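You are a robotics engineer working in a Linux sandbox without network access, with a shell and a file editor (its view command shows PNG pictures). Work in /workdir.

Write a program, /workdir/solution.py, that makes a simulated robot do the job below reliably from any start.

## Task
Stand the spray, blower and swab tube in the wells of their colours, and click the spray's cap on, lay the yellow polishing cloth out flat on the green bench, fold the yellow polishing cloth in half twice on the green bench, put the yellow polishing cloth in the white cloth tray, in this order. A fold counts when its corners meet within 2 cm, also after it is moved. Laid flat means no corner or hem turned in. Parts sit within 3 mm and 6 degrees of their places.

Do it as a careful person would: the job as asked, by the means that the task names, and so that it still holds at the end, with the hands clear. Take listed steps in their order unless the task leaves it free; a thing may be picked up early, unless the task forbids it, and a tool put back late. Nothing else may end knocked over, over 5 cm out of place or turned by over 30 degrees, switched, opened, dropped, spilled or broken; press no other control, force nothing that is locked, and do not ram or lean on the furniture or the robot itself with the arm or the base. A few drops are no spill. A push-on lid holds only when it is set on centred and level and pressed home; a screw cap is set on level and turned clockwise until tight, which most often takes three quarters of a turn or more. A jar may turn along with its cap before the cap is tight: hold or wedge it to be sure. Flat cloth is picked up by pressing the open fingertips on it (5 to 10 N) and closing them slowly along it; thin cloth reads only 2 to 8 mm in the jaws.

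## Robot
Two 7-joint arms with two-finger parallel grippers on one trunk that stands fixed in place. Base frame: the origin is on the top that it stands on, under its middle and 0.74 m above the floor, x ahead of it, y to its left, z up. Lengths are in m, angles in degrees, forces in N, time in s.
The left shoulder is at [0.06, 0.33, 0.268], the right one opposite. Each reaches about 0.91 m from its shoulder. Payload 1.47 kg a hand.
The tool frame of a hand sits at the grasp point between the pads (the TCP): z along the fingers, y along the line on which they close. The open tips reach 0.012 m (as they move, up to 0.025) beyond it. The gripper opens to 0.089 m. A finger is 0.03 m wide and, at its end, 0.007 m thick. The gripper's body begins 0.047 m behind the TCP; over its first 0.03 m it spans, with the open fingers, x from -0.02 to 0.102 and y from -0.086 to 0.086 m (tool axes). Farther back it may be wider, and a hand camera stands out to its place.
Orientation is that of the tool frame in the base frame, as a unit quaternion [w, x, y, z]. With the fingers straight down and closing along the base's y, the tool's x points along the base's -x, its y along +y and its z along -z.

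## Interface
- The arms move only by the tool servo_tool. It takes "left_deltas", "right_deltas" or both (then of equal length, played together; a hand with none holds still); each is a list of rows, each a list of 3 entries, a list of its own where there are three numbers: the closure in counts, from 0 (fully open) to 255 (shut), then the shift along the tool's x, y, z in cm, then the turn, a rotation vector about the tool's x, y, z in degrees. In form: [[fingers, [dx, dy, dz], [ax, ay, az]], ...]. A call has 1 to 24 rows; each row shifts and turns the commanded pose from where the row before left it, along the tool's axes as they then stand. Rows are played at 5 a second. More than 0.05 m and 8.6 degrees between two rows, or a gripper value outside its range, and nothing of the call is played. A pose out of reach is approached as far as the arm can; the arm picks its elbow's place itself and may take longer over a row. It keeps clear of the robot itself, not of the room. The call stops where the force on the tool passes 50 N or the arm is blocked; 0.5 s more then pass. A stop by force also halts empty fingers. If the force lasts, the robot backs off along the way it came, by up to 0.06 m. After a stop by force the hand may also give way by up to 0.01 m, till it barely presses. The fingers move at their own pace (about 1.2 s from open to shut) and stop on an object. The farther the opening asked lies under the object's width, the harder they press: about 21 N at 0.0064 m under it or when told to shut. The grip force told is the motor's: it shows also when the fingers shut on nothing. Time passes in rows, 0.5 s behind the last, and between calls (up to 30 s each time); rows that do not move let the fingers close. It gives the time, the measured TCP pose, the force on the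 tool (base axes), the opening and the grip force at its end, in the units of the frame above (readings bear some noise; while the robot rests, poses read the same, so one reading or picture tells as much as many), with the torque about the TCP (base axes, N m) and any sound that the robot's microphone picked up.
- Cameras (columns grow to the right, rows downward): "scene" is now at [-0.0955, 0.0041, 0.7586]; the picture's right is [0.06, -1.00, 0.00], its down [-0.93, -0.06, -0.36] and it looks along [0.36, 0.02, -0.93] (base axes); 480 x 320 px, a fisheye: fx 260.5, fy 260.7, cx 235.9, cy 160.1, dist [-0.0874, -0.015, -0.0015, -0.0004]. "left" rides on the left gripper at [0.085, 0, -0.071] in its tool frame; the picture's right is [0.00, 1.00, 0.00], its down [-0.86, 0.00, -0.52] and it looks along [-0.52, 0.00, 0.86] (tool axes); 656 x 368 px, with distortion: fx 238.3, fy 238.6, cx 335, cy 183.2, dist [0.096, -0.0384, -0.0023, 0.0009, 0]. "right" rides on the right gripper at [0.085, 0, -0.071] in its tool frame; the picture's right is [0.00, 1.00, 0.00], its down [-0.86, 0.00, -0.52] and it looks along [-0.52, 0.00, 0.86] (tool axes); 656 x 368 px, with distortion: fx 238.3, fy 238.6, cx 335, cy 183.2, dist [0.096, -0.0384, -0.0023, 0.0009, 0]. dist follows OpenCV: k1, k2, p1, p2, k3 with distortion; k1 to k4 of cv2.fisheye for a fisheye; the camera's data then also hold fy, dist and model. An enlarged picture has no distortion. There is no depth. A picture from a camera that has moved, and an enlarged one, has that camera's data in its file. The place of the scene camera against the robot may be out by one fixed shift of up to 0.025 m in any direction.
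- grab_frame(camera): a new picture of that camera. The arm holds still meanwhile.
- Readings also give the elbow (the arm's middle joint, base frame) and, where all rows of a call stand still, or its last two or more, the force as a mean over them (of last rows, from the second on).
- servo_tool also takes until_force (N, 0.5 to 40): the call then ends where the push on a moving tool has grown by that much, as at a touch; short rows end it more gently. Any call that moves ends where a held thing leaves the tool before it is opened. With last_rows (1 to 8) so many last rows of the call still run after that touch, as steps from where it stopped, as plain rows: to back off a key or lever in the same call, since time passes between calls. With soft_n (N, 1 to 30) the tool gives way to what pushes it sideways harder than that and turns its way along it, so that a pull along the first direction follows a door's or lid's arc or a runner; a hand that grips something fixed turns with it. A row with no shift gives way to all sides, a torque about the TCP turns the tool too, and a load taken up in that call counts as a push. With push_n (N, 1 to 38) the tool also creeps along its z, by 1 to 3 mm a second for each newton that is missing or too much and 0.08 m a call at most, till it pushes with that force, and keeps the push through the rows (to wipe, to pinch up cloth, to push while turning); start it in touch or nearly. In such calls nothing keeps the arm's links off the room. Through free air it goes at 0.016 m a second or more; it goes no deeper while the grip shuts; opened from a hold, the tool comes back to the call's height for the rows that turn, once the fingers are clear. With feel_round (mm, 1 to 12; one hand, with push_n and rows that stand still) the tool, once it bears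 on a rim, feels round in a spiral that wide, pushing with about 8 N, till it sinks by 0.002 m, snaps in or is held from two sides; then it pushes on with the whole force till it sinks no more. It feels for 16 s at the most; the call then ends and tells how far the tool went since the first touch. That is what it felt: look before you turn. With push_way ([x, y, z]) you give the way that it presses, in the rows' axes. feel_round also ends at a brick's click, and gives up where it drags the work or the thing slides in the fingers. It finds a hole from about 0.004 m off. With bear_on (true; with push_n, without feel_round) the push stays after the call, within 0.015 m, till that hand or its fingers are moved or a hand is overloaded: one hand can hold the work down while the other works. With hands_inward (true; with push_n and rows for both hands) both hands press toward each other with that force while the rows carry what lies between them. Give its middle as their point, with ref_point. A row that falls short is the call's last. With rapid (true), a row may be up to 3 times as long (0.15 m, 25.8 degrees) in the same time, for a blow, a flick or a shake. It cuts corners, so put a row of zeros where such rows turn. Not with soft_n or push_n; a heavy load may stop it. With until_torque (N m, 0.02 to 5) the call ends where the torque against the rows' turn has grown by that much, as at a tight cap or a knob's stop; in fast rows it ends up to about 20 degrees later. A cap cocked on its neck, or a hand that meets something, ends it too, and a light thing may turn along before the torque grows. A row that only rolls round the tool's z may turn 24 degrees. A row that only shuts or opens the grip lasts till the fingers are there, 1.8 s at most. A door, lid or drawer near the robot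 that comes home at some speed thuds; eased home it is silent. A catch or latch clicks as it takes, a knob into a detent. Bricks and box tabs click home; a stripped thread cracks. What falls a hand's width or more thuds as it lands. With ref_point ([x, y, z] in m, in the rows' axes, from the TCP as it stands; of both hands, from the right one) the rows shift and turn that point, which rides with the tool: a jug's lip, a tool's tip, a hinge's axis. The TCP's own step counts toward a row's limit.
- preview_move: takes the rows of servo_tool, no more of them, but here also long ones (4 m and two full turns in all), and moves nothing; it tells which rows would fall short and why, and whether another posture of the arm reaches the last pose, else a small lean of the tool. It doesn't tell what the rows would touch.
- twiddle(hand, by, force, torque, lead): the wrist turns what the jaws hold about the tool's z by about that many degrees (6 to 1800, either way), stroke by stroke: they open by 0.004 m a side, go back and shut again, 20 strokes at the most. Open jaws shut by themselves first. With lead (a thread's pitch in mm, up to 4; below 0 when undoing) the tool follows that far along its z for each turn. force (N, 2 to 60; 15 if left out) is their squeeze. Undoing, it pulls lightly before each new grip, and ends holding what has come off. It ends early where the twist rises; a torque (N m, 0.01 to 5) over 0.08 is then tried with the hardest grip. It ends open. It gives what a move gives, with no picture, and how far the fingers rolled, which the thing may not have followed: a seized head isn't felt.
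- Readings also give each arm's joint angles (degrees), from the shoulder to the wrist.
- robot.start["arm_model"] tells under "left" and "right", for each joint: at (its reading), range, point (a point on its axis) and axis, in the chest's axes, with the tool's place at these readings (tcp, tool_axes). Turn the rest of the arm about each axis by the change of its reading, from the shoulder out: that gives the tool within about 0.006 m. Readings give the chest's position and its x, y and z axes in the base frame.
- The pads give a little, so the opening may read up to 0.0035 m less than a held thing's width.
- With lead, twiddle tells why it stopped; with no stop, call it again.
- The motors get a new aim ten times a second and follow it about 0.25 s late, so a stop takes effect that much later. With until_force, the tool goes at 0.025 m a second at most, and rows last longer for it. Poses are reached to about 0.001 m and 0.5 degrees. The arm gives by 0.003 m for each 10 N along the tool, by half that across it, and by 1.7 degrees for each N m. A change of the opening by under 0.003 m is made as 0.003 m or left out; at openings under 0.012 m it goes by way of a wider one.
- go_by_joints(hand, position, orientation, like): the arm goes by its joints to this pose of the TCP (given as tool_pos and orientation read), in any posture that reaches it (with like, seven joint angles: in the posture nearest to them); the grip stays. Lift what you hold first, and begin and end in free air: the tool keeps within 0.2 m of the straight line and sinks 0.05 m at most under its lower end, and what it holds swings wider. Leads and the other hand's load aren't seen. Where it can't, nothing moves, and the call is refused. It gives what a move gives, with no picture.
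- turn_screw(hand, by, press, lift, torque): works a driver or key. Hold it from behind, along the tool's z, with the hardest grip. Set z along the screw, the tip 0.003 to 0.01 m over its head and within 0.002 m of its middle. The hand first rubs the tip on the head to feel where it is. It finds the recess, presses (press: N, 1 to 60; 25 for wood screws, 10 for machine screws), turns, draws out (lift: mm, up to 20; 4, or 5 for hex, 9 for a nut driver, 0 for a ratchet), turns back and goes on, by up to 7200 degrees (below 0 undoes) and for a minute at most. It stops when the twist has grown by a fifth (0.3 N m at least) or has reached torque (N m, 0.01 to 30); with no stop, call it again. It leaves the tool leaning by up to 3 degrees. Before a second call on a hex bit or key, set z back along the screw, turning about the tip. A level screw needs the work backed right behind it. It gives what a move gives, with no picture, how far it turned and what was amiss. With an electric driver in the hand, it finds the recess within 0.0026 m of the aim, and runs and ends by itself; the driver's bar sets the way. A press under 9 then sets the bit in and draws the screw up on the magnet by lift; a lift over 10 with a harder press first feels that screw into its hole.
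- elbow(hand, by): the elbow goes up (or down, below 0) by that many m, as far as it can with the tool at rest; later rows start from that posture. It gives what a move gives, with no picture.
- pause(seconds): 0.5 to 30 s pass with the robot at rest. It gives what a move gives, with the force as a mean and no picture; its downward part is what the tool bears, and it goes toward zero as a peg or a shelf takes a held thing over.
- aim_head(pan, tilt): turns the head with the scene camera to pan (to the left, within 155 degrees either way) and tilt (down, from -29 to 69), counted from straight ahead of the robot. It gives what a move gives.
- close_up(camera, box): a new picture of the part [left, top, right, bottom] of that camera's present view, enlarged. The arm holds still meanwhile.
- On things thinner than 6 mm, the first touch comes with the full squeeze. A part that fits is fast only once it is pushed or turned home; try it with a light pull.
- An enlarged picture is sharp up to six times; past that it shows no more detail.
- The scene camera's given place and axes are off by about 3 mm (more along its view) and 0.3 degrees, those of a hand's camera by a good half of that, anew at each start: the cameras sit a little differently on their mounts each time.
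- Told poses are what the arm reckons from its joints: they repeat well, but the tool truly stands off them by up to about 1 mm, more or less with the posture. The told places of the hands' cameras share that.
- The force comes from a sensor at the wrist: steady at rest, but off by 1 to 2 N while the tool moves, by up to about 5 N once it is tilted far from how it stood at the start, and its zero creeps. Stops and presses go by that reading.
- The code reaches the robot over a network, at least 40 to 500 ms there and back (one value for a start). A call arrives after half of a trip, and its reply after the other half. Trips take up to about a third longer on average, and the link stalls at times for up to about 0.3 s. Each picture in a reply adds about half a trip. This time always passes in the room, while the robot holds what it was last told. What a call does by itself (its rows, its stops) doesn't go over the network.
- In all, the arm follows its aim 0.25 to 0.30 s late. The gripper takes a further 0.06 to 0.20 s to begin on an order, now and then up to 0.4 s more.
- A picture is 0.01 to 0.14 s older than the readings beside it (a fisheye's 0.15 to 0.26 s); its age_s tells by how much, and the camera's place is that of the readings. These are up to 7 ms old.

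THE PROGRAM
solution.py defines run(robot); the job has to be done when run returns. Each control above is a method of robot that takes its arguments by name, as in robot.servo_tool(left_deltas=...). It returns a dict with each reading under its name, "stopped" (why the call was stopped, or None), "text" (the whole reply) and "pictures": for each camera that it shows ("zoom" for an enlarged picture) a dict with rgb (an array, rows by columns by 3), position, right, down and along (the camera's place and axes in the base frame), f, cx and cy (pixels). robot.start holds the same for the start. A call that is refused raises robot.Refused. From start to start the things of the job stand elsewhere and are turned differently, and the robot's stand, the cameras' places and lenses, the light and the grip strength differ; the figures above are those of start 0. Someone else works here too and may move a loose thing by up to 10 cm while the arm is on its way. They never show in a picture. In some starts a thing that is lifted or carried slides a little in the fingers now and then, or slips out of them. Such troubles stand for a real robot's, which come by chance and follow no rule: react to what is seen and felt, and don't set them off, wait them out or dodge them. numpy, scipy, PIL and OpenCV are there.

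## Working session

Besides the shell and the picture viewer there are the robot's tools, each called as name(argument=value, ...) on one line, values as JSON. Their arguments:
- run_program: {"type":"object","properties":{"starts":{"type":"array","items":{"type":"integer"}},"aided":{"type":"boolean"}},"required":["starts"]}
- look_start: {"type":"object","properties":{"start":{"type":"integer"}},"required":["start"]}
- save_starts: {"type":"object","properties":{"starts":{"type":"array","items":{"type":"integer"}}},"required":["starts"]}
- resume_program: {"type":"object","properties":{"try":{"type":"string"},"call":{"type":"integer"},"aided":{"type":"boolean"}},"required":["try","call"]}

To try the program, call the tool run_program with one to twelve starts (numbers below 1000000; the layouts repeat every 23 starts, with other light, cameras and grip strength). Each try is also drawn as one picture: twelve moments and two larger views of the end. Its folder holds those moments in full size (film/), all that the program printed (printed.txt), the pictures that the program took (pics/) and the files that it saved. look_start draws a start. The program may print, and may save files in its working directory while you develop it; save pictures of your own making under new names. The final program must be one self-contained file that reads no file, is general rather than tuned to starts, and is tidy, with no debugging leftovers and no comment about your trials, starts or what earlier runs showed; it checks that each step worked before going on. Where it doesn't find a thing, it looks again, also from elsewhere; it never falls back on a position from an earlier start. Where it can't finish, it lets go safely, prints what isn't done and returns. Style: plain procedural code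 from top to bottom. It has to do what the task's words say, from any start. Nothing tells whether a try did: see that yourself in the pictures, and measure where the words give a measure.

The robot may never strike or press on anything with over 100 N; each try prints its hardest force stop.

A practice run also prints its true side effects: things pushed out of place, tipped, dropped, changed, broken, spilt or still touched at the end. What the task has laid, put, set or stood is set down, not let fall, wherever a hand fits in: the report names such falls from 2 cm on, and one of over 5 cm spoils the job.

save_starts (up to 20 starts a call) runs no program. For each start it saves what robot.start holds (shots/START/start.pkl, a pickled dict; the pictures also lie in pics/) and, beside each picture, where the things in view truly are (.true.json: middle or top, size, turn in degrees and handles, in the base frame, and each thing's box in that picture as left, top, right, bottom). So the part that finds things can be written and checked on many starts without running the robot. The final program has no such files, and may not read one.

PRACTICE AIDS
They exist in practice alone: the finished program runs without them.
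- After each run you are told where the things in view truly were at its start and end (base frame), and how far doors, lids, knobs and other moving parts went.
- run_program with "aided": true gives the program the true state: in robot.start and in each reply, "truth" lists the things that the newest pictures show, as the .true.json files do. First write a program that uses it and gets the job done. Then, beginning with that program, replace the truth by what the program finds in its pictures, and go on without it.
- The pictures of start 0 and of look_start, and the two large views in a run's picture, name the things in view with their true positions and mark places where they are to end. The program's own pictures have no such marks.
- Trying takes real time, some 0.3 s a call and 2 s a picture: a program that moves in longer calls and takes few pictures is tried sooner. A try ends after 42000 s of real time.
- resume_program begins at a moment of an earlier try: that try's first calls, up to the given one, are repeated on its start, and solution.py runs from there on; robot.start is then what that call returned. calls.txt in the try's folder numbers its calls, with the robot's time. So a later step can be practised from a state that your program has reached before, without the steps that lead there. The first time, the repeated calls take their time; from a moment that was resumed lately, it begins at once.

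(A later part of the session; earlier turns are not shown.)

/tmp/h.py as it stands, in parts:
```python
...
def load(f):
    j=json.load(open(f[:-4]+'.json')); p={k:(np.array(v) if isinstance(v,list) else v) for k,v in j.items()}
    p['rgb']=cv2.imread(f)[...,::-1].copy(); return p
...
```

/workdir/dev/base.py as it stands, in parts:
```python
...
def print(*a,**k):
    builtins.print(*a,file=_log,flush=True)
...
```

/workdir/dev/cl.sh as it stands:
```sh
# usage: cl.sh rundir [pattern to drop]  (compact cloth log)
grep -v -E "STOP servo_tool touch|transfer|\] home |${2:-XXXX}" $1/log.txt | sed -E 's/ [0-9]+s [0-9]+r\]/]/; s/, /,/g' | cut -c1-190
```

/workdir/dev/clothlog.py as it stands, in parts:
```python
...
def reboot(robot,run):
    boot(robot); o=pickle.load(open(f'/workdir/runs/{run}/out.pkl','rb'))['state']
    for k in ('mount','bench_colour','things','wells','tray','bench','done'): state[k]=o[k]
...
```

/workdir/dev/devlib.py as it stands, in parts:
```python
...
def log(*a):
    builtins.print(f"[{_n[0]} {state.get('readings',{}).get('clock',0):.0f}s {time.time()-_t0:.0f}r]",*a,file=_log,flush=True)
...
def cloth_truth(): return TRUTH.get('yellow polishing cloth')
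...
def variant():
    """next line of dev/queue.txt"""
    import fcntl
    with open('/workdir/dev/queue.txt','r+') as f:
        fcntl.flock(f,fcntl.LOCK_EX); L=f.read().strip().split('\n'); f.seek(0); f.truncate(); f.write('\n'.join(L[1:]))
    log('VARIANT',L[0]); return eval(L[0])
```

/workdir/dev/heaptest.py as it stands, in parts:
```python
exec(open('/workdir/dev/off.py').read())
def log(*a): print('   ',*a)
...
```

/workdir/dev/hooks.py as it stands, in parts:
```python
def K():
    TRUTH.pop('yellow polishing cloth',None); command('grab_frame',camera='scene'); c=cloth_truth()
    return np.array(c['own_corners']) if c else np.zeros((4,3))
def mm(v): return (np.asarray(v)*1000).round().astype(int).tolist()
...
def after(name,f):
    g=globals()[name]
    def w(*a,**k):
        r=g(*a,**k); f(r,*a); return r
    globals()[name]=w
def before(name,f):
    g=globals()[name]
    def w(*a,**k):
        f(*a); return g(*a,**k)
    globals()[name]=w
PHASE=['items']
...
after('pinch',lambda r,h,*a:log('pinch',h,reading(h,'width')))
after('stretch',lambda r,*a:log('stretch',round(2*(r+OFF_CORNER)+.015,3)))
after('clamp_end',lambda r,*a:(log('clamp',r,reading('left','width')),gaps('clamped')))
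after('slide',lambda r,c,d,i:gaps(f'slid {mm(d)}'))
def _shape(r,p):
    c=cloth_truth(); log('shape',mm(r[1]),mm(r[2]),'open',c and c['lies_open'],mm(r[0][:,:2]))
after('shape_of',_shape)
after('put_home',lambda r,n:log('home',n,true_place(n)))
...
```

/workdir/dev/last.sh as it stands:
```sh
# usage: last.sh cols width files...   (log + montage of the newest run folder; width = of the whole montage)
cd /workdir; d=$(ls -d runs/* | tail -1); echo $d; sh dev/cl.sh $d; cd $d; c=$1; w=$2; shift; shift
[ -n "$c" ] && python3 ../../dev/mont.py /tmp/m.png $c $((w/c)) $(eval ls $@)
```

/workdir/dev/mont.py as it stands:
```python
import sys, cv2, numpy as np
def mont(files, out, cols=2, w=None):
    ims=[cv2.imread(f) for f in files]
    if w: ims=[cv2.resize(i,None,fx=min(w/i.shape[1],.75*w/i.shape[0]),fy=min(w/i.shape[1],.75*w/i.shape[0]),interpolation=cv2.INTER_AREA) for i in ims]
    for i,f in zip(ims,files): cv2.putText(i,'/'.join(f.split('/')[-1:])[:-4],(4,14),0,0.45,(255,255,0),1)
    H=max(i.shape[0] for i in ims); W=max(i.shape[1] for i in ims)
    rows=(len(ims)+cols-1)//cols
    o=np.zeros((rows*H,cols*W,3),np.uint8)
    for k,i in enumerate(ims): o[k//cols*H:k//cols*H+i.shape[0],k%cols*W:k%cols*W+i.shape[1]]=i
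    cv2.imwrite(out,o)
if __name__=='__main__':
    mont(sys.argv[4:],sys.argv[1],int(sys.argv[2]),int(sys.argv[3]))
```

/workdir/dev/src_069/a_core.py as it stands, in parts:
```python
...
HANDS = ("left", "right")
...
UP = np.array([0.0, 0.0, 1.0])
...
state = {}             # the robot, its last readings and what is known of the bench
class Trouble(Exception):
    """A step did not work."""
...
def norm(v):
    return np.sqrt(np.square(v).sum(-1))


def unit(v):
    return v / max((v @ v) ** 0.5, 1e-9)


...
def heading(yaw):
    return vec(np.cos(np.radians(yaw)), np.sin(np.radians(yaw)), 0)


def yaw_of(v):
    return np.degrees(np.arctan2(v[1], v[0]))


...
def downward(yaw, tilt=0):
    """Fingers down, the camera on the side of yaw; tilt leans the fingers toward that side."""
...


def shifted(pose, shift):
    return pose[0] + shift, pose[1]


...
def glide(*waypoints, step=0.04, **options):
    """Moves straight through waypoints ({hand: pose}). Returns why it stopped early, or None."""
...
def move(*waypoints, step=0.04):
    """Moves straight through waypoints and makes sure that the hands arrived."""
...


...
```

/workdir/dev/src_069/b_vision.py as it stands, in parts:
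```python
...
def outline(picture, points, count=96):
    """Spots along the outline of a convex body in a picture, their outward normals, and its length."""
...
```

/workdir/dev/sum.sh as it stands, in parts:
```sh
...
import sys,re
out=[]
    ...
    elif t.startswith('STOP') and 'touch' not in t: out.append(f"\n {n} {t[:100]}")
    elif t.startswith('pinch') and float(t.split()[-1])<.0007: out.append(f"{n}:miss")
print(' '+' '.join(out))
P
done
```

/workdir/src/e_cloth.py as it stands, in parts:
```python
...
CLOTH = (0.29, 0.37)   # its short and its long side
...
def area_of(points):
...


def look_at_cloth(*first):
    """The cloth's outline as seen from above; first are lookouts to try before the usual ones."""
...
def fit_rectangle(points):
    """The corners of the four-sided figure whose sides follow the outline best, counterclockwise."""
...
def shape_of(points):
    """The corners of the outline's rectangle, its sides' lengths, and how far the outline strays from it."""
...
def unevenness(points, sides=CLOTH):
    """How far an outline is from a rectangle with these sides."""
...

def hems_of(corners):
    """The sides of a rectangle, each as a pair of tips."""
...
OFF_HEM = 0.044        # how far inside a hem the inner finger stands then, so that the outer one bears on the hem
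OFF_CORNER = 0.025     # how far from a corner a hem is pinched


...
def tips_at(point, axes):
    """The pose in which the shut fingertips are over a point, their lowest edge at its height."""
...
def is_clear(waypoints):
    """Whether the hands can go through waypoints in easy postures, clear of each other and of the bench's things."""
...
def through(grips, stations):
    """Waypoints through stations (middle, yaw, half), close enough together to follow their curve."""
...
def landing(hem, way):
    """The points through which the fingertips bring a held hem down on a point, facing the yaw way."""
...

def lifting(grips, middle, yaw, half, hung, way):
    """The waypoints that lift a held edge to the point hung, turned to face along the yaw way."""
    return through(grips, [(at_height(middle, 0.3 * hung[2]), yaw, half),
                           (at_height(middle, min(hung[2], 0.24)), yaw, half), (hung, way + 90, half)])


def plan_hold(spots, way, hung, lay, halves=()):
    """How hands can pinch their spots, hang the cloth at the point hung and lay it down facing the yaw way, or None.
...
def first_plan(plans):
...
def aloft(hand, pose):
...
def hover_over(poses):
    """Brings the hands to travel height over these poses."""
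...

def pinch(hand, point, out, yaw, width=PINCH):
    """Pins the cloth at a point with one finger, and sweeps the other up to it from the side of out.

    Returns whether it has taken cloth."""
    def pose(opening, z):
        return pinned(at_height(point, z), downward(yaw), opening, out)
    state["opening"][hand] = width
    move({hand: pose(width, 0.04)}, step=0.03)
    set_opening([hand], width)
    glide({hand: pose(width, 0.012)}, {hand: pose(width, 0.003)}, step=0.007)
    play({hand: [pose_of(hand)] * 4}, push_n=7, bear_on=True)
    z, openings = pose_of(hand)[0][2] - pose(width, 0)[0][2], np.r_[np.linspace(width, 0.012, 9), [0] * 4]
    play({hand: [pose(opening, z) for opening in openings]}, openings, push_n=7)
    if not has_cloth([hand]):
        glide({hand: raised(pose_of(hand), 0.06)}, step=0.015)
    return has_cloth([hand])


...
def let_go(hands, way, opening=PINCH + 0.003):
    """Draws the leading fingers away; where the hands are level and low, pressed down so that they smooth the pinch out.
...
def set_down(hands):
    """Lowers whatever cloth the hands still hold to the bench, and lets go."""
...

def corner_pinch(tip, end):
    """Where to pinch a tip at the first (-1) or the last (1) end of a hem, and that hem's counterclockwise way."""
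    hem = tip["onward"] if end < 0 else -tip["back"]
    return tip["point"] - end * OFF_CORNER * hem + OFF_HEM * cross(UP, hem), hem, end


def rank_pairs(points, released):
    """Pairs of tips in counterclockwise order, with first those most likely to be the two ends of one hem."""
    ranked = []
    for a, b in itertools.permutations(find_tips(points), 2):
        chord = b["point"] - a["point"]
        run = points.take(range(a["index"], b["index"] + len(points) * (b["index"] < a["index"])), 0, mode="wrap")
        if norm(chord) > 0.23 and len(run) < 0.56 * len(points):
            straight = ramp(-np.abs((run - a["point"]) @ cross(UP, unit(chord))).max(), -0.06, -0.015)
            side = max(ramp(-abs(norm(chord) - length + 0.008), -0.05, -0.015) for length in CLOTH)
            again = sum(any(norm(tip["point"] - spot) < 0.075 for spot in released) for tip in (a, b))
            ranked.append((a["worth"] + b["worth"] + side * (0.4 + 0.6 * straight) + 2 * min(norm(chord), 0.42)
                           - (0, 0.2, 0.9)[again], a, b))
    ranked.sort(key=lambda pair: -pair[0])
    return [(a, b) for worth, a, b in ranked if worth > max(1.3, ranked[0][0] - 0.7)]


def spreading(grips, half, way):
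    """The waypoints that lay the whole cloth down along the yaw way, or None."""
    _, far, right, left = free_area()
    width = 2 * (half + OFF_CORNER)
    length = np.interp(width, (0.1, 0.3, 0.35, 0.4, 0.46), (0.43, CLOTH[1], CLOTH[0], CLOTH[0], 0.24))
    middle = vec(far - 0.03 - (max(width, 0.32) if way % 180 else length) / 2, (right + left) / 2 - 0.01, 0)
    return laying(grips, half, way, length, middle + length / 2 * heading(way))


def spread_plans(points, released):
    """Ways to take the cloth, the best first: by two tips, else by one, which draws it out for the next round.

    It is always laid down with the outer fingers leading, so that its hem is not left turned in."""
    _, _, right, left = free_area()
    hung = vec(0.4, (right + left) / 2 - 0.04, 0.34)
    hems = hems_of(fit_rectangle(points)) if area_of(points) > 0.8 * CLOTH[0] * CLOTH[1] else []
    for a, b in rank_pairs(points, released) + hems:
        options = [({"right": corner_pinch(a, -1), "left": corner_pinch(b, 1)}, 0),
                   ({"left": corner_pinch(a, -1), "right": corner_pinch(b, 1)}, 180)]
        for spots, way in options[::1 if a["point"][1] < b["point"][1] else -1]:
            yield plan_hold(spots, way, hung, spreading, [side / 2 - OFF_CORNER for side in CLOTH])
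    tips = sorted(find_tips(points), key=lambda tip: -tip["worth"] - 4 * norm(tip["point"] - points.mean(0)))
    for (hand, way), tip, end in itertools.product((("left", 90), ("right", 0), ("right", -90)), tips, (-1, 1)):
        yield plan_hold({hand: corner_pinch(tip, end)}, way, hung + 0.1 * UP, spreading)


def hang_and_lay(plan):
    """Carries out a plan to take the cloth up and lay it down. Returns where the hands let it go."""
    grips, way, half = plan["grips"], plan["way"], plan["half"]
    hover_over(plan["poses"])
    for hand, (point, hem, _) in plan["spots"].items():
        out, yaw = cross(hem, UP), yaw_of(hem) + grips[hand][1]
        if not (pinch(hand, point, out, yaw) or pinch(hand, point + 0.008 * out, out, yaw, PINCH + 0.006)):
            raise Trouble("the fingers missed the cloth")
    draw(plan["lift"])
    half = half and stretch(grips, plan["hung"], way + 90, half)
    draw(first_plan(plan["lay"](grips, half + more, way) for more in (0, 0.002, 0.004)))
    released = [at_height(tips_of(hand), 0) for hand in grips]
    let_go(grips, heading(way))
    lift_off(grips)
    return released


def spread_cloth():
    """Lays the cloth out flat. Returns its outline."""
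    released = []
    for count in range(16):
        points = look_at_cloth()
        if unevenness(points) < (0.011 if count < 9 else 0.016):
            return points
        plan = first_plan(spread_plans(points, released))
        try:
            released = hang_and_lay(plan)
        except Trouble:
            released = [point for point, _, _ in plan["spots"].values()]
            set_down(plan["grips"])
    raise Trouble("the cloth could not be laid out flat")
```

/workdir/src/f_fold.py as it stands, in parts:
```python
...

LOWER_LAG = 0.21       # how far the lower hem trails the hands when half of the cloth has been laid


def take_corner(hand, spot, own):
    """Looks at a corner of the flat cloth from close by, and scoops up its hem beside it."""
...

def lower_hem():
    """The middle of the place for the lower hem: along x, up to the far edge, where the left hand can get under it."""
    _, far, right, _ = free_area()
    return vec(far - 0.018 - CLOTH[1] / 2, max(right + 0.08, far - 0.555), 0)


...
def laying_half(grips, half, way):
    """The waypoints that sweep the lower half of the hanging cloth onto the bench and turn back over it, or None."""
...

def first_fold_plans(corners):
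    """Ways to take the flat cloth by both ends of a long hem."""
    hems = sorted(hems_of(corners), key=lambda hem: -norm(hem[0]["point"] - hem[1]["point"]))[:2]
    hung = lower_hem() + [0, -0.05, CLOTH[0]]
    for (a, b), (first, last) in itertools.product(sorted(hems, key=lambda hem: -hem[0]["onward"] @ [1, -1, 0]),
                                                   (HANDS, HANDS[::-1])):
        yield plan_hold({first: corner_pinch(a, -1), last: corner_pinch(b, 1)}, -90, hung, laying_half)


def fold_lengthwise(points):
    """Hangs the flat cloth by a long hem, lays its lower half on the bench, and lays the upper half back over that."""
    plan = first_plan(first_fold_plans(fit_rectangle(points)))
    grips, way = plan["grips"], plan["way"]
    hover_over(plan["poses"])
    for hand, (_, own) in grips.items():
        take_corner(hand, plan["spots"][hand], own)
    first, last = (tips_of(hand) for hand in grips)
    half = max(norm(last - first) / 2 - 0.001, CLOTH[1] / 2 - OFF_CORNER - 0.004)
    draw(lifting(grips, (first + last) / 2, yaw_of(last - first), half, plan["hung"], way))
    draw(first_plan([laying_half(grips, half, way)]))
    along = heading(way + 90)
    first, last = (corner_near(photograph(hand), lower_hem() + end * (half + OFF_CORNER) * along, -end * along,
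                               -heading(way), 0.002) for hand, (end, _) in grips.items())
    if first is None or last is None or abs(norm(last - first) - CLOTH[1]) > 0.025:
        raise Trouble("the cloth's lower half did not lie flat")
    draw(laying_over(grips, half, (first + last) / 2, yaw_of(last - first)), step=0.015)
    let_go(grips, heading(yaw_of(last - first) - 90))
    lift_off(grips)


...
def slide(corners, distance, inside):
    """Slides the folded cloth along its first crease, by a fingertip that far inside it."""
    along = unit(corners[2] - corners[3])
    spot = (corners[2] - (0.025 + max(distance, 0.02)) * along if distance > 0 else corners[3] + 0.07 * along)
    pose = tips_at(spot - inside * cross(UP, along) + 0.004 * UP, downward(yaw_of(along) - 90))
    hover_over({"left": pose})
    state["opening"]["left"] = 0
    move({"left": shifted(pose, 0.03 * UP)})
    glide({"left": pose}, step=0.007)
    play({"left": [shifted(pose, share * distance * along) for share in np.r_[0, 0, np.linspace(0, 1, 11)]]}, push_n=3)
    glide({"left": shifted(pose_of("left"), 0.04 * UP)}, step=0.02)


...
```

View /tmp/m.png

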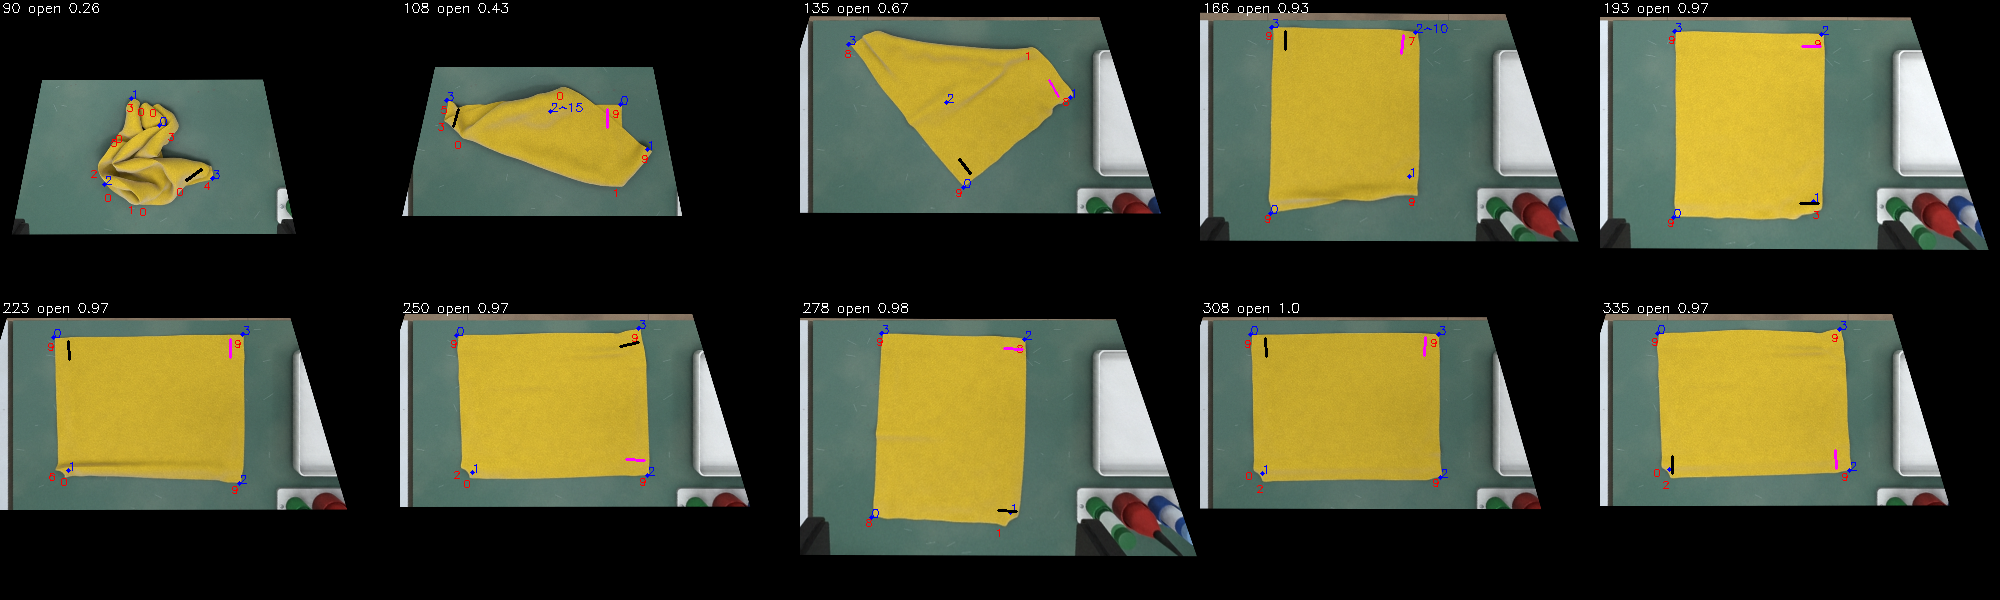

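```bash
cd /workdir; python3 - <<'E'
import cv2,numpy as np
def tiles(r,ix):
    a=cv2.imread(f'runs/{r}/views.png'); return [a[i//5*300:i//5*300+270,i%5*400:i%5*400+360] for i in ix]
t=tiles('080_start9',range(2,12))+tiles('080_start12',range(1,4))+tiles('080_start6',[2,3])
cv2.imwrite('/tmp/m.png',np.vstack([np.hstack(t[i:i+5]) for i in (0,5,10)]))
E
sh dev/cl.sh runs/080_start9 ELBOW | grep -A12 "FLAT" | head -16;  sh dev/cl.sh runs/080_start12 ELBOW | grep -A12 "FLAT" | head -12
```

```text
[364] FLAT [[531,351,1],[243,351,9],[239,-19,1],[529,-20,1]] gaps [288,370,290,371] [471,469] tips []
[364] == fold1
[368] corner [-2,1] truth-found [[0,0,1]]
[373] pinch right 0.003
[375] corner [1,1] truth-found [[0,-1,1]]
[380] pinch left 0.003
[387] corner [-1,-1] truth-found [[2,-2,1]]
[388] corner [4,-1] truth-found [[0,5,1]]
[391] held [[541,32,2],[545,7,1],[174,1,1],[197,34,2]] gaps [25,371,40,344] [368,349] tips [[518,46,4],[199,46,5]]
[399] FOLD1 [[539,-1,6],[545,-2,1],[175,-1,1],[202,30,2]] gaps [8,370,41,338] [364,344] tips []
[404] shape [120,362,159,387] 28 open 0.51 [[161,145],[185,27],[545,-13],[549,146]]
[404] TROUBLE the cloth's corners do not meet
[404] == spread
--
[465] FLAT [[253,-25,1],[542,-16,8],[532,357,1],[246,342,7]] gaps [289,373,286,367] [473,465] tips []
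[465] == fold1
[165] FLAT [[293,41,1],[582,37,1],[575,384,1],[291,411,3]] gaps [289,347,285,370] [444,474] tips []
[165] == fold1
[169] corner [-1,-4] truth-found [[-2,1,3]]
[174] pinch left 0.003
[176] corner [-1,0] truth-found [[0,1,1]]
[181] pinch right 0.0027
[187] corner [-6,2] truth-found [[8,4,12]]
[188] corner [2,3] truth-found [[-2,0,1]]
[190] held [[589,89,3],[592,58,1],[225,60,11],[225,84,7]] gaps [31,367,24,364] [365,368] tips [[248,98,5],[564,100,5]]
[198] FOLD1 [[589,56,3],[592,51,1],[221,54,4],[225,52,8]] gaps [6,371,6,364] [368,367] tips []
[203] shape [371,147,380,145] 5 open 0.51 [[221,55],[592,51],[595,197],[214,200]]
[205] == fold2
```

View /tmp/m.png

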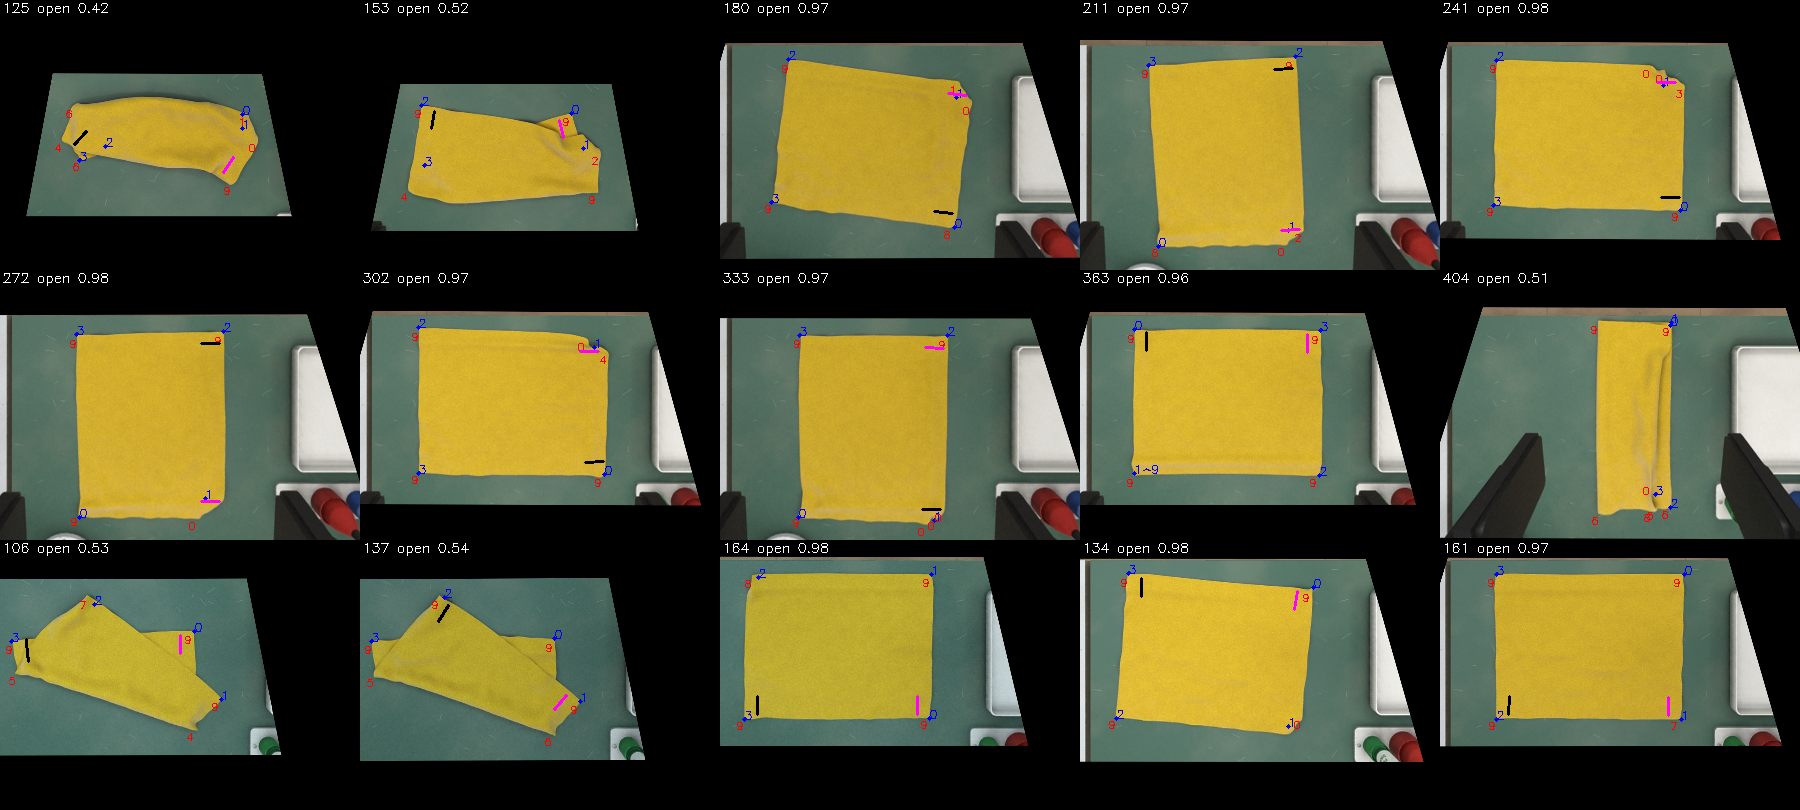

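```bash
cd /workdir; cat > /tmp/a.py <<'E'
exec(open('/workdir/dev/off.py').read())
rows=[]
for f in sorted(glob.glob('runs/0[678]*/out.pkl')):
    try: o=pickle.load(open(f,'rb'))
    except Exception as e: continue
    for s in o.get('shots',[]):
        p=s['pts']
        if p is None or not s['truth'] or area_of(p)<0.9*CLOTH[0]*CLOTH[1]: continue
        c,sides,stray=shape_of(p); k=np.array(s['truth']['own_corners'])
        miss=[norm(p-q).min() for q in c]; off=[norm((k-q)[:,:2]).min() for q in c]; z=[k[norm((k-q)[:,:2]).argmin(),2] for q in c]
        poly=np.float32(c[:,:2]); st=max(abs(cv2.pointPolygonTest(poly, q[:2].tolist(), True)) for q in p)
        rows.append((f[5:-8],s['call'],(np.array(miss)*1e3).round().astype(int).tolist(),(np.array(off)*1e3).round().astype(int).tolist(),round(st*1e3),((np.sort(sides)-np.repeat(CLOTH,2))*1e3).round().astype(int).tolist(),round(max(z)*1e3),s['truth']['lies_open']))
rows.sort(key=lambda r:max(max(r[2]),r[4]))
for r in rows:
    if max(max(r[2]),r[4])<17: print(*[str(x).replace(', ',',') for x in r])
E
python3 /tmp/a.py
```

```text
069_start0 274 [1,3,3,3] [3,1,0,3] 3 [-1,1,1,5] 7 1.0
069_start10 464 [2,3,3,3] [4,4,3,1] 2 [-2,0,3,5] 6 0.99
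069_start6 129 [3,2,3,3] [1,3,3,3] 3 [0,2,1,4] 6 1.0
080_start15 165 [1,3,2,3] [7,4,2,2] 4 [0,0,-3,3] 6 0.97
080_start6 161 [1,4,4,3] [4,2,1,3] 3 [-4,0,-2,8] 1 0.97
067_start18 191 [4,5,1,1] [3,3,1,1] 3 [-2,5,-20,-7] 6 0.95
068_start1 30 [1,4,4,2] [1,2,2,5] 5 [2,3,3,4] 6 1.0
068_start1 84 [1,3,5,1] [2,3,3,3] 3 [2,3,2,6] 6 0.99
068_start1 138 [3,3,2,5] [4,2,1,4] 5 [-25,-1,5,6] 6 0.95
069_start10 207 [2,5,1,4] [3,3,0,2] 4 [-3,0,1,3] 8 0.97
069_start3 210 [1,2,5,4] [2,2,3,2] 4 [-1,5,2,5] 8 1.0
069_start7 302 [1,4,4,5] [3,2,6,4] 4 [-1,1,1,2] 12 0.97
069_start8 212 [5,3,4,2] [2,2,2,2] 4 [-2,-2,2,7] 8 0.99
070_start8 3 [5,3,4,2] [2,2,2,2] 3 [-2,-2,2,7] 8 0.99
072_start8 3 [5,2,4,2] [2,2,2,2] 4 [-2,-2,2,7] 8 0.99
074_start8 3 [5,2,4,2] [2,2,2,2] 4 [-2,-2,2,7] 8 0.99
080_start11 132 [1,3,5,5] [4,3,1,4] 4 [-3,1,-3,8] 6 1.0
080_start13 187 [0,5,5,4] [7,3,6,2] 5 [-6,8,-5,-1] 7 0.98
080_start9 363 [5,4,2,2] [5,2,1,4] 5 [-3,-1,1,8] 9 0.96
067_start18 246 [3,2,5,6] [2,4,4,3] 4 [1,4,1,5] 6 1.0
069_start10 694 [2,3,3,4] [4,4,2,5] 6 [-1,0,-5,3] 8 0.98
069_start5 269 [1,2,5,6] [3,3,3,5] 4 [1,5,2,7] 6 0.99
073_start8 3 [6,2,4,2] [2,2,2,2] 4 [-2,-2,2,7] 8 0.99
080_start10 223 [3,6,3,2] [20,9,3,4] 5 [-23,2,1,8] 5 0.97
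080_start9 464 [6,4,3,3] [6,4,4,1] 4 [-3,-1,5,6] 8 0.98
067_start2 278 [7,6,6,2] [10,4,5,6] 6 [0,2,-7,5] 6 0.97
068_start1 3 [2,1,1,2] [4,4,3,2] 7 [-10,-5,-3,1] 8 0.96
080_start14 234 [2,7,4,3] [5,2,3,4] 5 [2,5,-10,5] 1 0.98
069_start1 213 [3,4,8,5] [1,4,9,5] 5 [-3,4,4,5] 14 0.99
080_start9 437 [8,4,3,1] [6,5,1,26] 6 [-21,2,6,6] 8 0.95
067_start9 414 [2,8,5,6] [10,6,6,8] 9 [-11,-3,-14,5] 1 0.94
069_start0 247 [4,1,7,1] [3,2,4,11] 9 [-27,7,-8,4] 8 0.94
080_start10 577 [3,10,3,3] [1,21,4,2] 7 [-2,1,4,5] 10 0.99
080_start12 164 [5,5,10,3] [2,3,22,5] 8 [-2,-1,0,4] 3 0.98
067_start4 646 [1,2,4,3] [11,14,5,2] 11 [-6,-6,1,6] 3 0.96
069_start10 409 [5,3,3,10] [2,4,1,7] 11 [-2,3,-13,3] 8 0.96
080_start10 166 [3,11,1,6] [34,13,4,5] 8 [1,7,-46,-2] 10 0.93
069_start0 220 [3,5,5,4] [11,3,3,7] 12 [-8,-4,-9,-7] 11 0.94
069_start1 159 [7,5,9,5] [12,5,10,4] 12 [-10,1,-11,2] 15 0.95
069_start3 183 [1,7,8,1] [12,4,13,13] 12 [-41,-17,-4,4] 23 0.88
069_start7 275 [0,8,12,8] [27,5,12,7] 9 [-25,7,-27,3] 17 0.91
067_start4 295 [4,5,0,2] [3,1,5,8] 13 [-9,-5,0,5] 2 0.97
067_start4 592 [2,4,5,2] [15,4,3,9] 13 [-8,-4,1,7] 2 0.97
068_start1 57 [4,2,1,1] [2,4,7,1] 13 [-3,-3,3,5] 6 1.0
068_start1 192 [4,4,4,1] [14,2,3,10] 13 [-43,-17,0,7] 6 0.91
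067_start4 241 [2,5,7,1] [2,2,25,1] 14 [0,1,-18,4] 5 0.96
067_start4 268 [3,1,5,3] [7,13,6,2] 14 [-6,1,-6,4] 2 0.96
067_start4 376 [2,3,5,3] [15,17,6,2] 14 [-9,-7,0,6] 4 0.96
067_start4 430 [2,3,5,5] [16,17,4,4] 14 [-11,-9,0,6] 3 0.94
067_start4 619 [5,1,2,5] [1,9,14,2] 14 [-12,-8,1,7] 2 0.97
067_start4 484 [1,2,5,4] [18,16,5,3] 15 [-12,-9,-1,7] 3 0.96
067_start9 160 [15,4,1,0] [24,1,9,6] 15 [-5,-1,-2,2] 20 0.98
080_start10 308 [15,5,4,3] [21,4,3,3] 11 [1,2,0,5] 1 1.0
080_start10 335 [15,6,4,7] [21,3,7,3] 11 [-8,2,2,6] 1 0.97
080_start10 550 [12,2,4,7] [22,15,2,4] 15 [-16,1,-5,-4] 11 0.94
067_start18 219 [1,8,16,6] [2,5,37,3] 11 [-9,6,-4,3] 6 0.97
067_start2 251 [4,3,2,4] [3,16,16,1] 16 [-15,-12,-1,2] 6 0.95
067_start4 322 [4,6,6,3] [19,6,4,14] 16 [-12,-8,-6,7] 2 0.94
067_start4 565 [4,5,0,2] [2,1,13,15] 16 [-13,-11,-2,6] 3 0.97
069_start5 214 [2,6,16,5] [3,2,36,4] 13 [-6,9,-12,6] 5 0.97
080_start10 250 [16,4,7,3] [23,4,12,1] 11 [-4,-3,3,3] 1 0.97
```

```bash
cd /workdir; rm -rf dev/src_080; cp -r src dev/src_080; python3 - <<'E'
e=open('src/e_cloth.py').read(); f=open('src/f_fold.py').read()
e=e.replace('''OFF_CORNER = 0.025     # how far from a corner a hem is pinched
''','''OFF_TIP = 0.037        # how far from a corner a hem is pinched to spread the cloth
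OFF_CORNER = 0.025     # and to fold it
LOWER_LAG = 0.21       # how far the lower hem trails the hands when half of the cloth has been laid
''')
e=e.replace('''def corner_pinch(tip, end):''','''def corner_pinch(tip, end, inset=OFF_TIP):''').replace('''tip["point"] - end * OFF_CORNER * hem''','''tip["point"] - end * inset * hem''')
e=e.replace("width = 2 * (half + OFF_CORNER)","width = 2 * (half + OFF_TIP)").replace("[side / 2 - OFF_CORNER for side in CLOTH]","[side / 2 - OFF_TIP for side in CLOTH]")
e=e.replace("< 0.075 for spot in released","< 0.09 for spot in released")
a=f.index('def lower_hem'); b=f.index('def first_fold_plans'); c=f.index('def fold_lengthwise')
half=f[a:b]; f=f[:a]+f[c:]
f=f.replace('''LOWER_LAG = 0.21       # how far the lower hem trails the hands when half of the cloth has been laid


''','')
f=f.replace("first_plan(first_fold_plans(fit_rectangle(points)))","first_plan(long_hem_plans(points, OFF_CORNER, laying_half))")
e=e.replace('def lifting(grips',half+'def lifting(grips')
e=e.replace('''def hang_and_lay(plan):''','''def long_hem_plans(points, inset, lay):
    """Ways to take the flat cloth by both ends of a long hem, and to hang it over the place for the lower hem."""
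    hems = sorted(hems_of(fit_rectangle(points)), key=lambda hem: -norm(hem[0]["point"] - hem[1]["point"]))[:2]
    hems.sort(key=lambda hem: -hem[0]["onward"] @ [1, -1, 0])
    for (a, b), (first, last) in itertools.product(hems, (HANDS, HANDS[::-1])):
        spots = {first: corner_pinch(a, -1, inset), last: corner_pinch(b, 1, inset)}
        yield plan_hold(spots, -90, lower_hem() + [0, -0.05, CLOTH[0]], lay)


def turning_over(grips, half, way):
    """The waypoints that lay the lower half underside up and leave its hem bare, to be taken next; or None."""
    waypoints, points = laying_half(grips, half, way), landing(lower_hem() - 0.075 * heading(way), way)
    return waypoints and waypoints + through(grips, [(point, way + 90, half) for point in points[1:]])


def hang_and_lay(plan):''')
a=e.index('def spread_cloth')
e=e[:a]+'''def dog_ears(points):
    """The corners that the outline of nearly flat cloth falls short of, each with by how much."""
    shortfalls = [(tip, norm(points - tip["point"]).min()) for tip, _ in hems_of(fit_rectangle(points))]
    return [(tip, short) for tip, short in shortfalls if short > 0.0085 and unevenness(points) < 0.03]


def stroke_out(tip, short):
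    """Pins the cloth inside a dog-ear with one finger, and strokes it open with the other; so it is if it lies on top."""
    out, depth = -unit(tip["onward"] + tip["back"]), 2 * short + 0.018
    for hand, own in itertools.product(HANDS, (90, -90)):
        pose = tips_at(tip["point"] - depth * out + 0.004 * UP, downward(yaw_of(out) + own))
        if is_clear([{hand: shifted(pose, depth * out)}, {hand: pose}, {hand: aloft(hand, pose)}]):
            touch_down(hand, pose)
            let_go([hand], out, depth + 0.004)
            return


def spread_cloth():
    """Lays the cloth out flat, and turns it over where something stays turned under. Returns its outline."""
    released, near_misses = [], 0
    for count in range(20):
        points = look_at_cloth()
        if dog_ears(points):
            for tip, short in dog_ears(points):
                stroke_out(tip, short)
            points = look_at_cloth()
        if unevenness(points) < (0.011 if count < 10 else 0.014) and not dog_ears(points):
            return points
        near_misses = near_misses + 1 if unevenness(points) < 0.03 else 0
        turns = long_hem_plans(points, OFF_TIP, turning_over) if dog_ears(points) or near_misses > 3 else []
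        plan = first_plan(itertools.chain(turns, spread_plans(points, released)))
        try:
            released = hang_and_lay(plan)
        except Trouble:
            released = [point for point, _, _ in plan["spots"].values()]
            set_down(plan["grips"])
    raise Trouble("the cloth could not be laid out flat")
'''
e=e.replace('''def pinch(hand, point''','''def touch_down(hand, pose):
    """Brings the shut fingertips down to a pose."""
    hover_over({hand: pose})
    state["opening"][hand] = 0
    move({hand: shifted(pose, 0.03 * UP)})
    glide({hand: pose}, step=0.007)


def pinch(hand, point''')
f=f.replace('''    hover_over({"left": pose})
    state["opening"]["left"] = 0
    move({"left": shifted(pose, 0.03 * UP)})
    glide({"left": pose}, step=0.007)
''','''    touch_down("left", pose)
''')
open('src/e_cloth.py','w').write(e); open('src/f_fold.py','w').write(f)
h=open('dev/hooks.py').read()
h=h.replace("round(2*(r+OFF_CORNER)+.015,3)","round(2*(r+OFF_TIP)+.015,3)")
h=h.replace('''def _shape(r,p):
    c=cloth_truth(); log('shape',mm(r[1]),mm(r[2]),'open',c and c['lies_open'],mm(r[0][:,:2]))
after('shape_of',_shape)''','''def _shape(p,*a):
    if p is None or (not a and PHASE[0]!='spread' and PHASE[0]!='stow'): return
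    r=shape_of(p); c=cloth_truth(); k=np.array(c['own_corners']) if c else r[0]
    log('shape',mm(r[1]),mm(r[2]),'open',c and c['lies_open'],mm(r[0][:,:2]),'miss',mm([norm(p-q).min() for q in r[0]]),'off',mm([norm((k-q)[:,:2]).min() for q in r[0]]))
after('look_at_cloth',_shape); after('look_at_tray',_shape)
before('stroke_out',lambda t,s:log('STROKE',mm(t['point'][:2]),mm(s)))
before('hang_and_lay',lambda p:p['lay'] is turning_over and log('TURN'))''')
open('dev/hooks.py','w').write(h)
s=open('dev/sum.sh').read()
s=s.replace("    elif t.startswith('pinch')","    elif re.match('STROKE|TURN',t): out.append(t.split()[0].lower())\n    elif t.startswith('clamp False') or t.startswith('left_at_edge True'): out.append(f'{n}:{t}')\n    elif t.startswith('pinch')")
open('dev/sum.sh','w').write(s)
E
cat > dev/e39.py <<'E'
def run(robot):
    reboot(robot,variant()); spread_cloth()
E
printf '%s\n' "'080_start10'" "'080_start9'" > dev/queue.txt
sh dev/build.sh dev/clothlog.py dev/hooks.py dev/e39.py; for r in 10:308 9:241; do n=${r#*:}; sed -n "$((n-3)),$((n+4))p" runs/080_start${r%:*}/calls.txt | tr '\n' ';'; echo; done
```

```text
305 609.2 s go_by_joints;306 610.6 s servo_tool;307 610.7 s grab_frame;308 610.9 s close_up;309 613.4 s go_by_joints;310 616.2 s go_by_joints;311 618.9 s servo_tool;312 619.7 s servo_tool;
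238 453.1 s go_by_joints;239 454.8 s servo_tool;240 454.9 s grab_frame;241 455.2 s close_up;242 458.0 s go_by_joints;243 461.0 s go_by_joints;244 463.0 s servo_tool;245 464.6 s servo_tool;
```

resume_program(try="080_start10", call=306, aided=true)

```text
start 10: the program ran to its end; ended at 945 s after 156 calls; force stops 0; side effects: none; picture: runs/081_start10/film.png
truly, at the start (base frame, m): cleaner spray middle [0.314, -0.363, 0.055], turned -36.0 degrees; dust blower middle [0.551, -0.38, 0.063], turned -41.0 degrees; swab tube middle [0.482, -0.378, 0.045], turned -113.0 degrees; spray cap middle [0.38, -0.385, 0.015], turned -95.0 degrees; yellow polishing cloth middle [0.341, 0.171, 0.017], its own corners [[0.399, 0.141, 0.001], [0.453, 0.197, 0.004], [0.281, 0.252, 0.001], [0.294, 0.036, 0.002]], 26% lying open; green bench top [0.21, 0.0, 0.0], turned 90.0 degrees; white cloth tray top [0.43, -0.22, 0.004], turned 90.0 degrees; white cloth tray middle [0.43, -0.22, 0.013], turned 90.0 degrees
truly, at the end (base frame, m): cleaner spray middle [0.241, -0.25, 0.06], turned -35.0 degrees; dust blower middle [0.241, -0.186, 0.068], turned -40.0 degrees; swab tube middle [0.241, -0.126, 0.05], turned -83.0 degrees; spray cap middle [0.241, -0.25, 0.106], turned -95.0 degrees; yellow polishing cloth middle [0.433, 0.151, 0.002], its own corners [[0.573, -0.032, 0.011], [0.288, -0.029, 0.014], [0.298, 0.337, 0.004], [0.578, 0.337, 0.001]], 97% lying open; green bench top [0.21, 0.0, 0.0], turned 90.0 degrees; white cloth tray top [0.43, -0.22, 0.004], turned 90.0 degrees; white cloth tray middle [0.43, -0.22, 0.013], turned 90.0 degrees
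```

```bash
cd /workdir; sh dev/last.sh; d=$(ls -d runs/* | tail -1); python3 -c "
import cv2; a=cv2.imread('$d/views.png'); cv2.imwrite('/tmp/m.png',a[:900])"
```

```text
runs/081_start10
[0] VARIANT '080_start10'
[0] == spread
[3] shape [370,292,375,292] 15 open 1.0 [[290,351],[293,-19],[585,-18],[582,357]] miss [15,4,4,3] off [21,4,3,3]
[3] STROKE [290,351] 15
[9] ELBOW left [-0.0608,0.3371,0.54] [2.0,-34.2,-3.1,147.3,-1.7,66.6,-134.3] [0.3616,0.3372,0.2305]
[12] shape [372,294,375,293] 12 open 0.99 [[284,358],[287,-14],[581,-14],[577,361]] miss [12,4,5,3] off [17,1,4,4]
[12] TURN
[19] pinch left 0.0029
[24] pinch right 0.0029
[26] ELBOW left [-0.0659,0.2829,0.5339] [-3.5,-32.6,48.4,121.2,23.9,82.6,36.4] [0.256,0.0045,0.3126]
[27] ELBOW left [-0.0682,0.2841,0.533] [-3.2,-33.0,48.1,121.1,24.0,83.0,36.9] [0.2536,0.0046,0.3148]
[27] STOP servo_tool stopped in row 3 (left hand): touch
[27] stretch 0.395
[37] ELBOW left [-0.068,0.38,0.5321] [26.9,-37.2,14.3,145.6,8.4,80.5,35.8] [0.2387,0.1512,0.2368]
[38] ELBOW left [-0.068,0.38,0.5321] [26.8,-37.2,14.3,145.6,8.4,80.5,35.7] [0.239,0.1513,0.2369]
[42] shape [148,368,164,381] 14 open 0.53 [[209,207],[215,59],[583,53],[590,217]] miss [4,1,3,14] off [83,1,5,75]
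[50] pinch left 0.0008
[55] pinch right 0.0029
[58] stretch 0.543
[73] shape [320,161,192,170] 43 open 0.35 [[322,-100],[640,-134],[609,24],[417,40]] miss [21,18,22,43] off [19,22,90,103]
[79] pinch left 0.0024
[92] shape [161,291,109,409] 28 open 0.37 [[340,-19],[496,21],[488,312],[405,384]] miss [17,22,28,7] off [34,110,121,14]
[99] pinch right 0.0024
[104] pinch left 0.0029
[106] STOP servo_tool stopped in row 8 (left hand): touch
[106] stretch 0.416
[119] shape [342,87,408,305] 48 open 0.67 [[306,259],[444,-54],[527,-27],[588,376]] miss [6,16,7,27] off [4,38,90,21]
[126] pinch left 0.0029
[131] pinch right 0.0029
[133] STOP servo_tool stopped in row 5 (right hand): touch
[133] stretch 0.379
[146] shape [369,290,372,287] 10 open 0.97 [[293,331],[288,-38],[577,-37],[581,335]] miss [5,10,4,5] off [8,22,7,3]
[146] STROKE [288,-38] 10
[155] shape [369,291,372,288] 5 open 0.97 [[293,330],[287,-39],[578,-37],[581,335]] miss [5,3,5,5] off [8,10,7,3]
[156] FLAT [[573,-32,11],[288,-29,14],[298,337,4],[578,337,1]] gaps [285,366,280,369] [460,467] tips []dev/last.sh: line 2: shift: shift count out of range
dev/last.sh: line 2: shift: shift count out of range
```

```bash
cd /workdir; python3 -c "
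import cv2; a=cv2.imread('runs/081_start10/views.png'); cv2.imwrite('/tmp/m.png',a[:600])"
```

```text
(no output)
```

View /tmp/m.png

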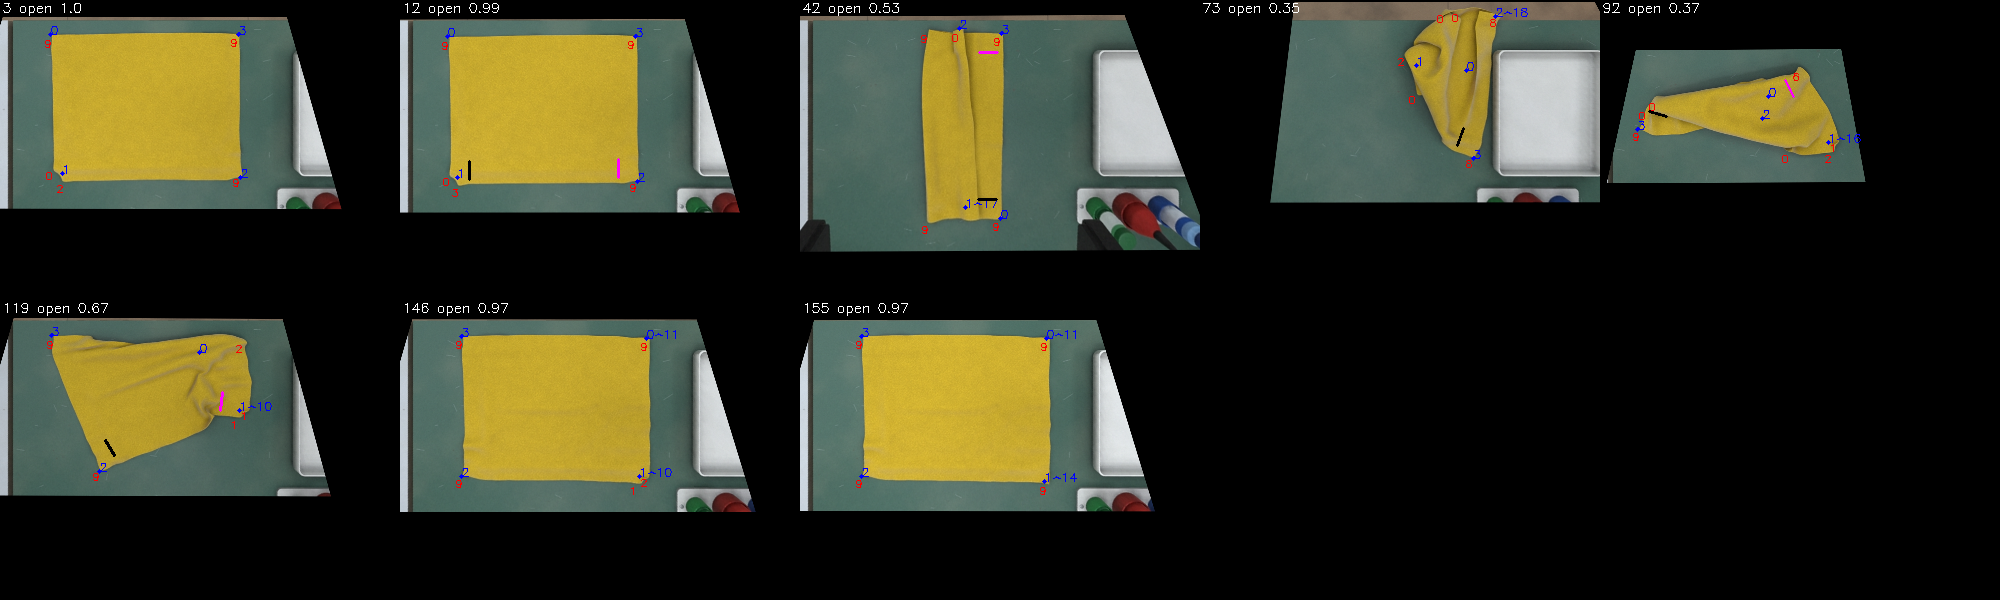

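```bash
cd /workdir; cat runs/0[678]*/log.txt | grep -o "pinch [a-z]* [0-9.e-]*" | awk '{print $3}' | sort -g | uniq -c | awk '{printf "%s:%s ",$2,$1}'; echo; cat runs/0[678]*/log.txt | grep -E "\] (pinch|set_down)" | awk '/pinch/{a=b;b=$NF} /set_down/{print a,b,$0}' | cut -c1-130; cat runs/0[678]*/log.txt | grep -o "stretch [0-9.]*" | awk '{print $2}' | sort -g | tr '\n' ' '
```

```text
0.0:6 0.0004:1 0.0008:1 0.0013:1 0.0015:1 0.0016:1 0.0017:2 0.0019:4 0.0022:5 0.0023:12 0.0024:9 0.0026:1 0.0027:24 0.0028:4 0.0029:113 0.003:69 0.0031:4 0.0032:33 0.0033:7 0.0034:1 0.0036:11 0.0037:4 0.0039:1 0.004:8 0.0041:2 0.0043:3 0.0048:2 0.0052:1 0.0057:2 0.0063:1 0.0064:2 0.0065:1 0.0067:2 0.0076:1 0.0077:1 0.008:1 0.0081:2 0.0084:1 0.0089:1 0.0092:1 0.0096:1 0.0099:1 0.01:1 0.0101:1 
0.0 0.0 [137 216s 434r] set_down ({'left': (-1, 0), 'right': (1, 180)},) the fingers missed the cloth
0.0 0.0017 [157 261s 529r] set_down ({'left': (-1, 180)},) the cloth slipped from the fingers
0.0029 0.0029 [752 1531s 3759r] set_down (['left'],) the strip's lower half did not lie well
0.0 0.0013 [126 215s 387r] set_down ({'right': (-1, 0), 'left': (1, 0)},) the cloth slipped from the fingers
0.0029 0.0032 [152 274s 778r] set_down ({'left': (-1, 0), 'right': (1, 0)},) a move fell short (stopped in row 19 (right hand): th
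0.0 0.0 [125 233s 554r] set_down ({'right': (-1, 0), 'left': (1, 0)},) the fingers missed the cloth
0.0036 0.0017 [147 253s 741r] set_down ({'right': (-1, 0), 'left': (1, 180)},) a move fell short (stopped in row 1 (left hand): th
0.0032 0.0015 [96 145s 197r] set_down ({'left': (1, 180)},) the cloth slipped from the fingers
0.0015 0.0022 [116 189s 316r] set_down ({'left': (1, 180)},) a move fell short (stopped in row 15 (left hand): the held thing left
0.289 0.293 0.294 0.296 0.298 0.3 0.301 0.302 0.305 0.305 0.305 0.308 0.309 0.31 0.318 0.326 0.327 0.332 0.344 0.348 0.355 0.358 0.361 0.361 0.361 0.362 0.362 0.362 0.366 0.371 0.372 0.372 0.373 0.376 0.377 0.377 0.377 0.377 0.378 0.379 0.379 0.379 0.379 0.38 0.38 0.38 0.38 0.38 0.38 0.381 0.381 0.381 0.382 0.382 0.383 0.383 0.383 0.384 0.384 0.385 0.385 0.385 0.386 0.386 0.386 0.387 0.387 0.388 0.388 0.388 0.388 0.388 0.389 0.39 0.391 0.391 0.391 0.392 0.392 0.392 0.393 0.393 0.394 0.394 0.395 0.395 0.396 0.396 0.398 0.398 0.399 0.399 0.399 0.399 0.4 0.4 0.402 0.403 0.403 0.405 0.407 0.409 0.416 0.426 0.427 0.433 0.435 0.449 0.468 0.473 0.478 0.486 0.543 
```

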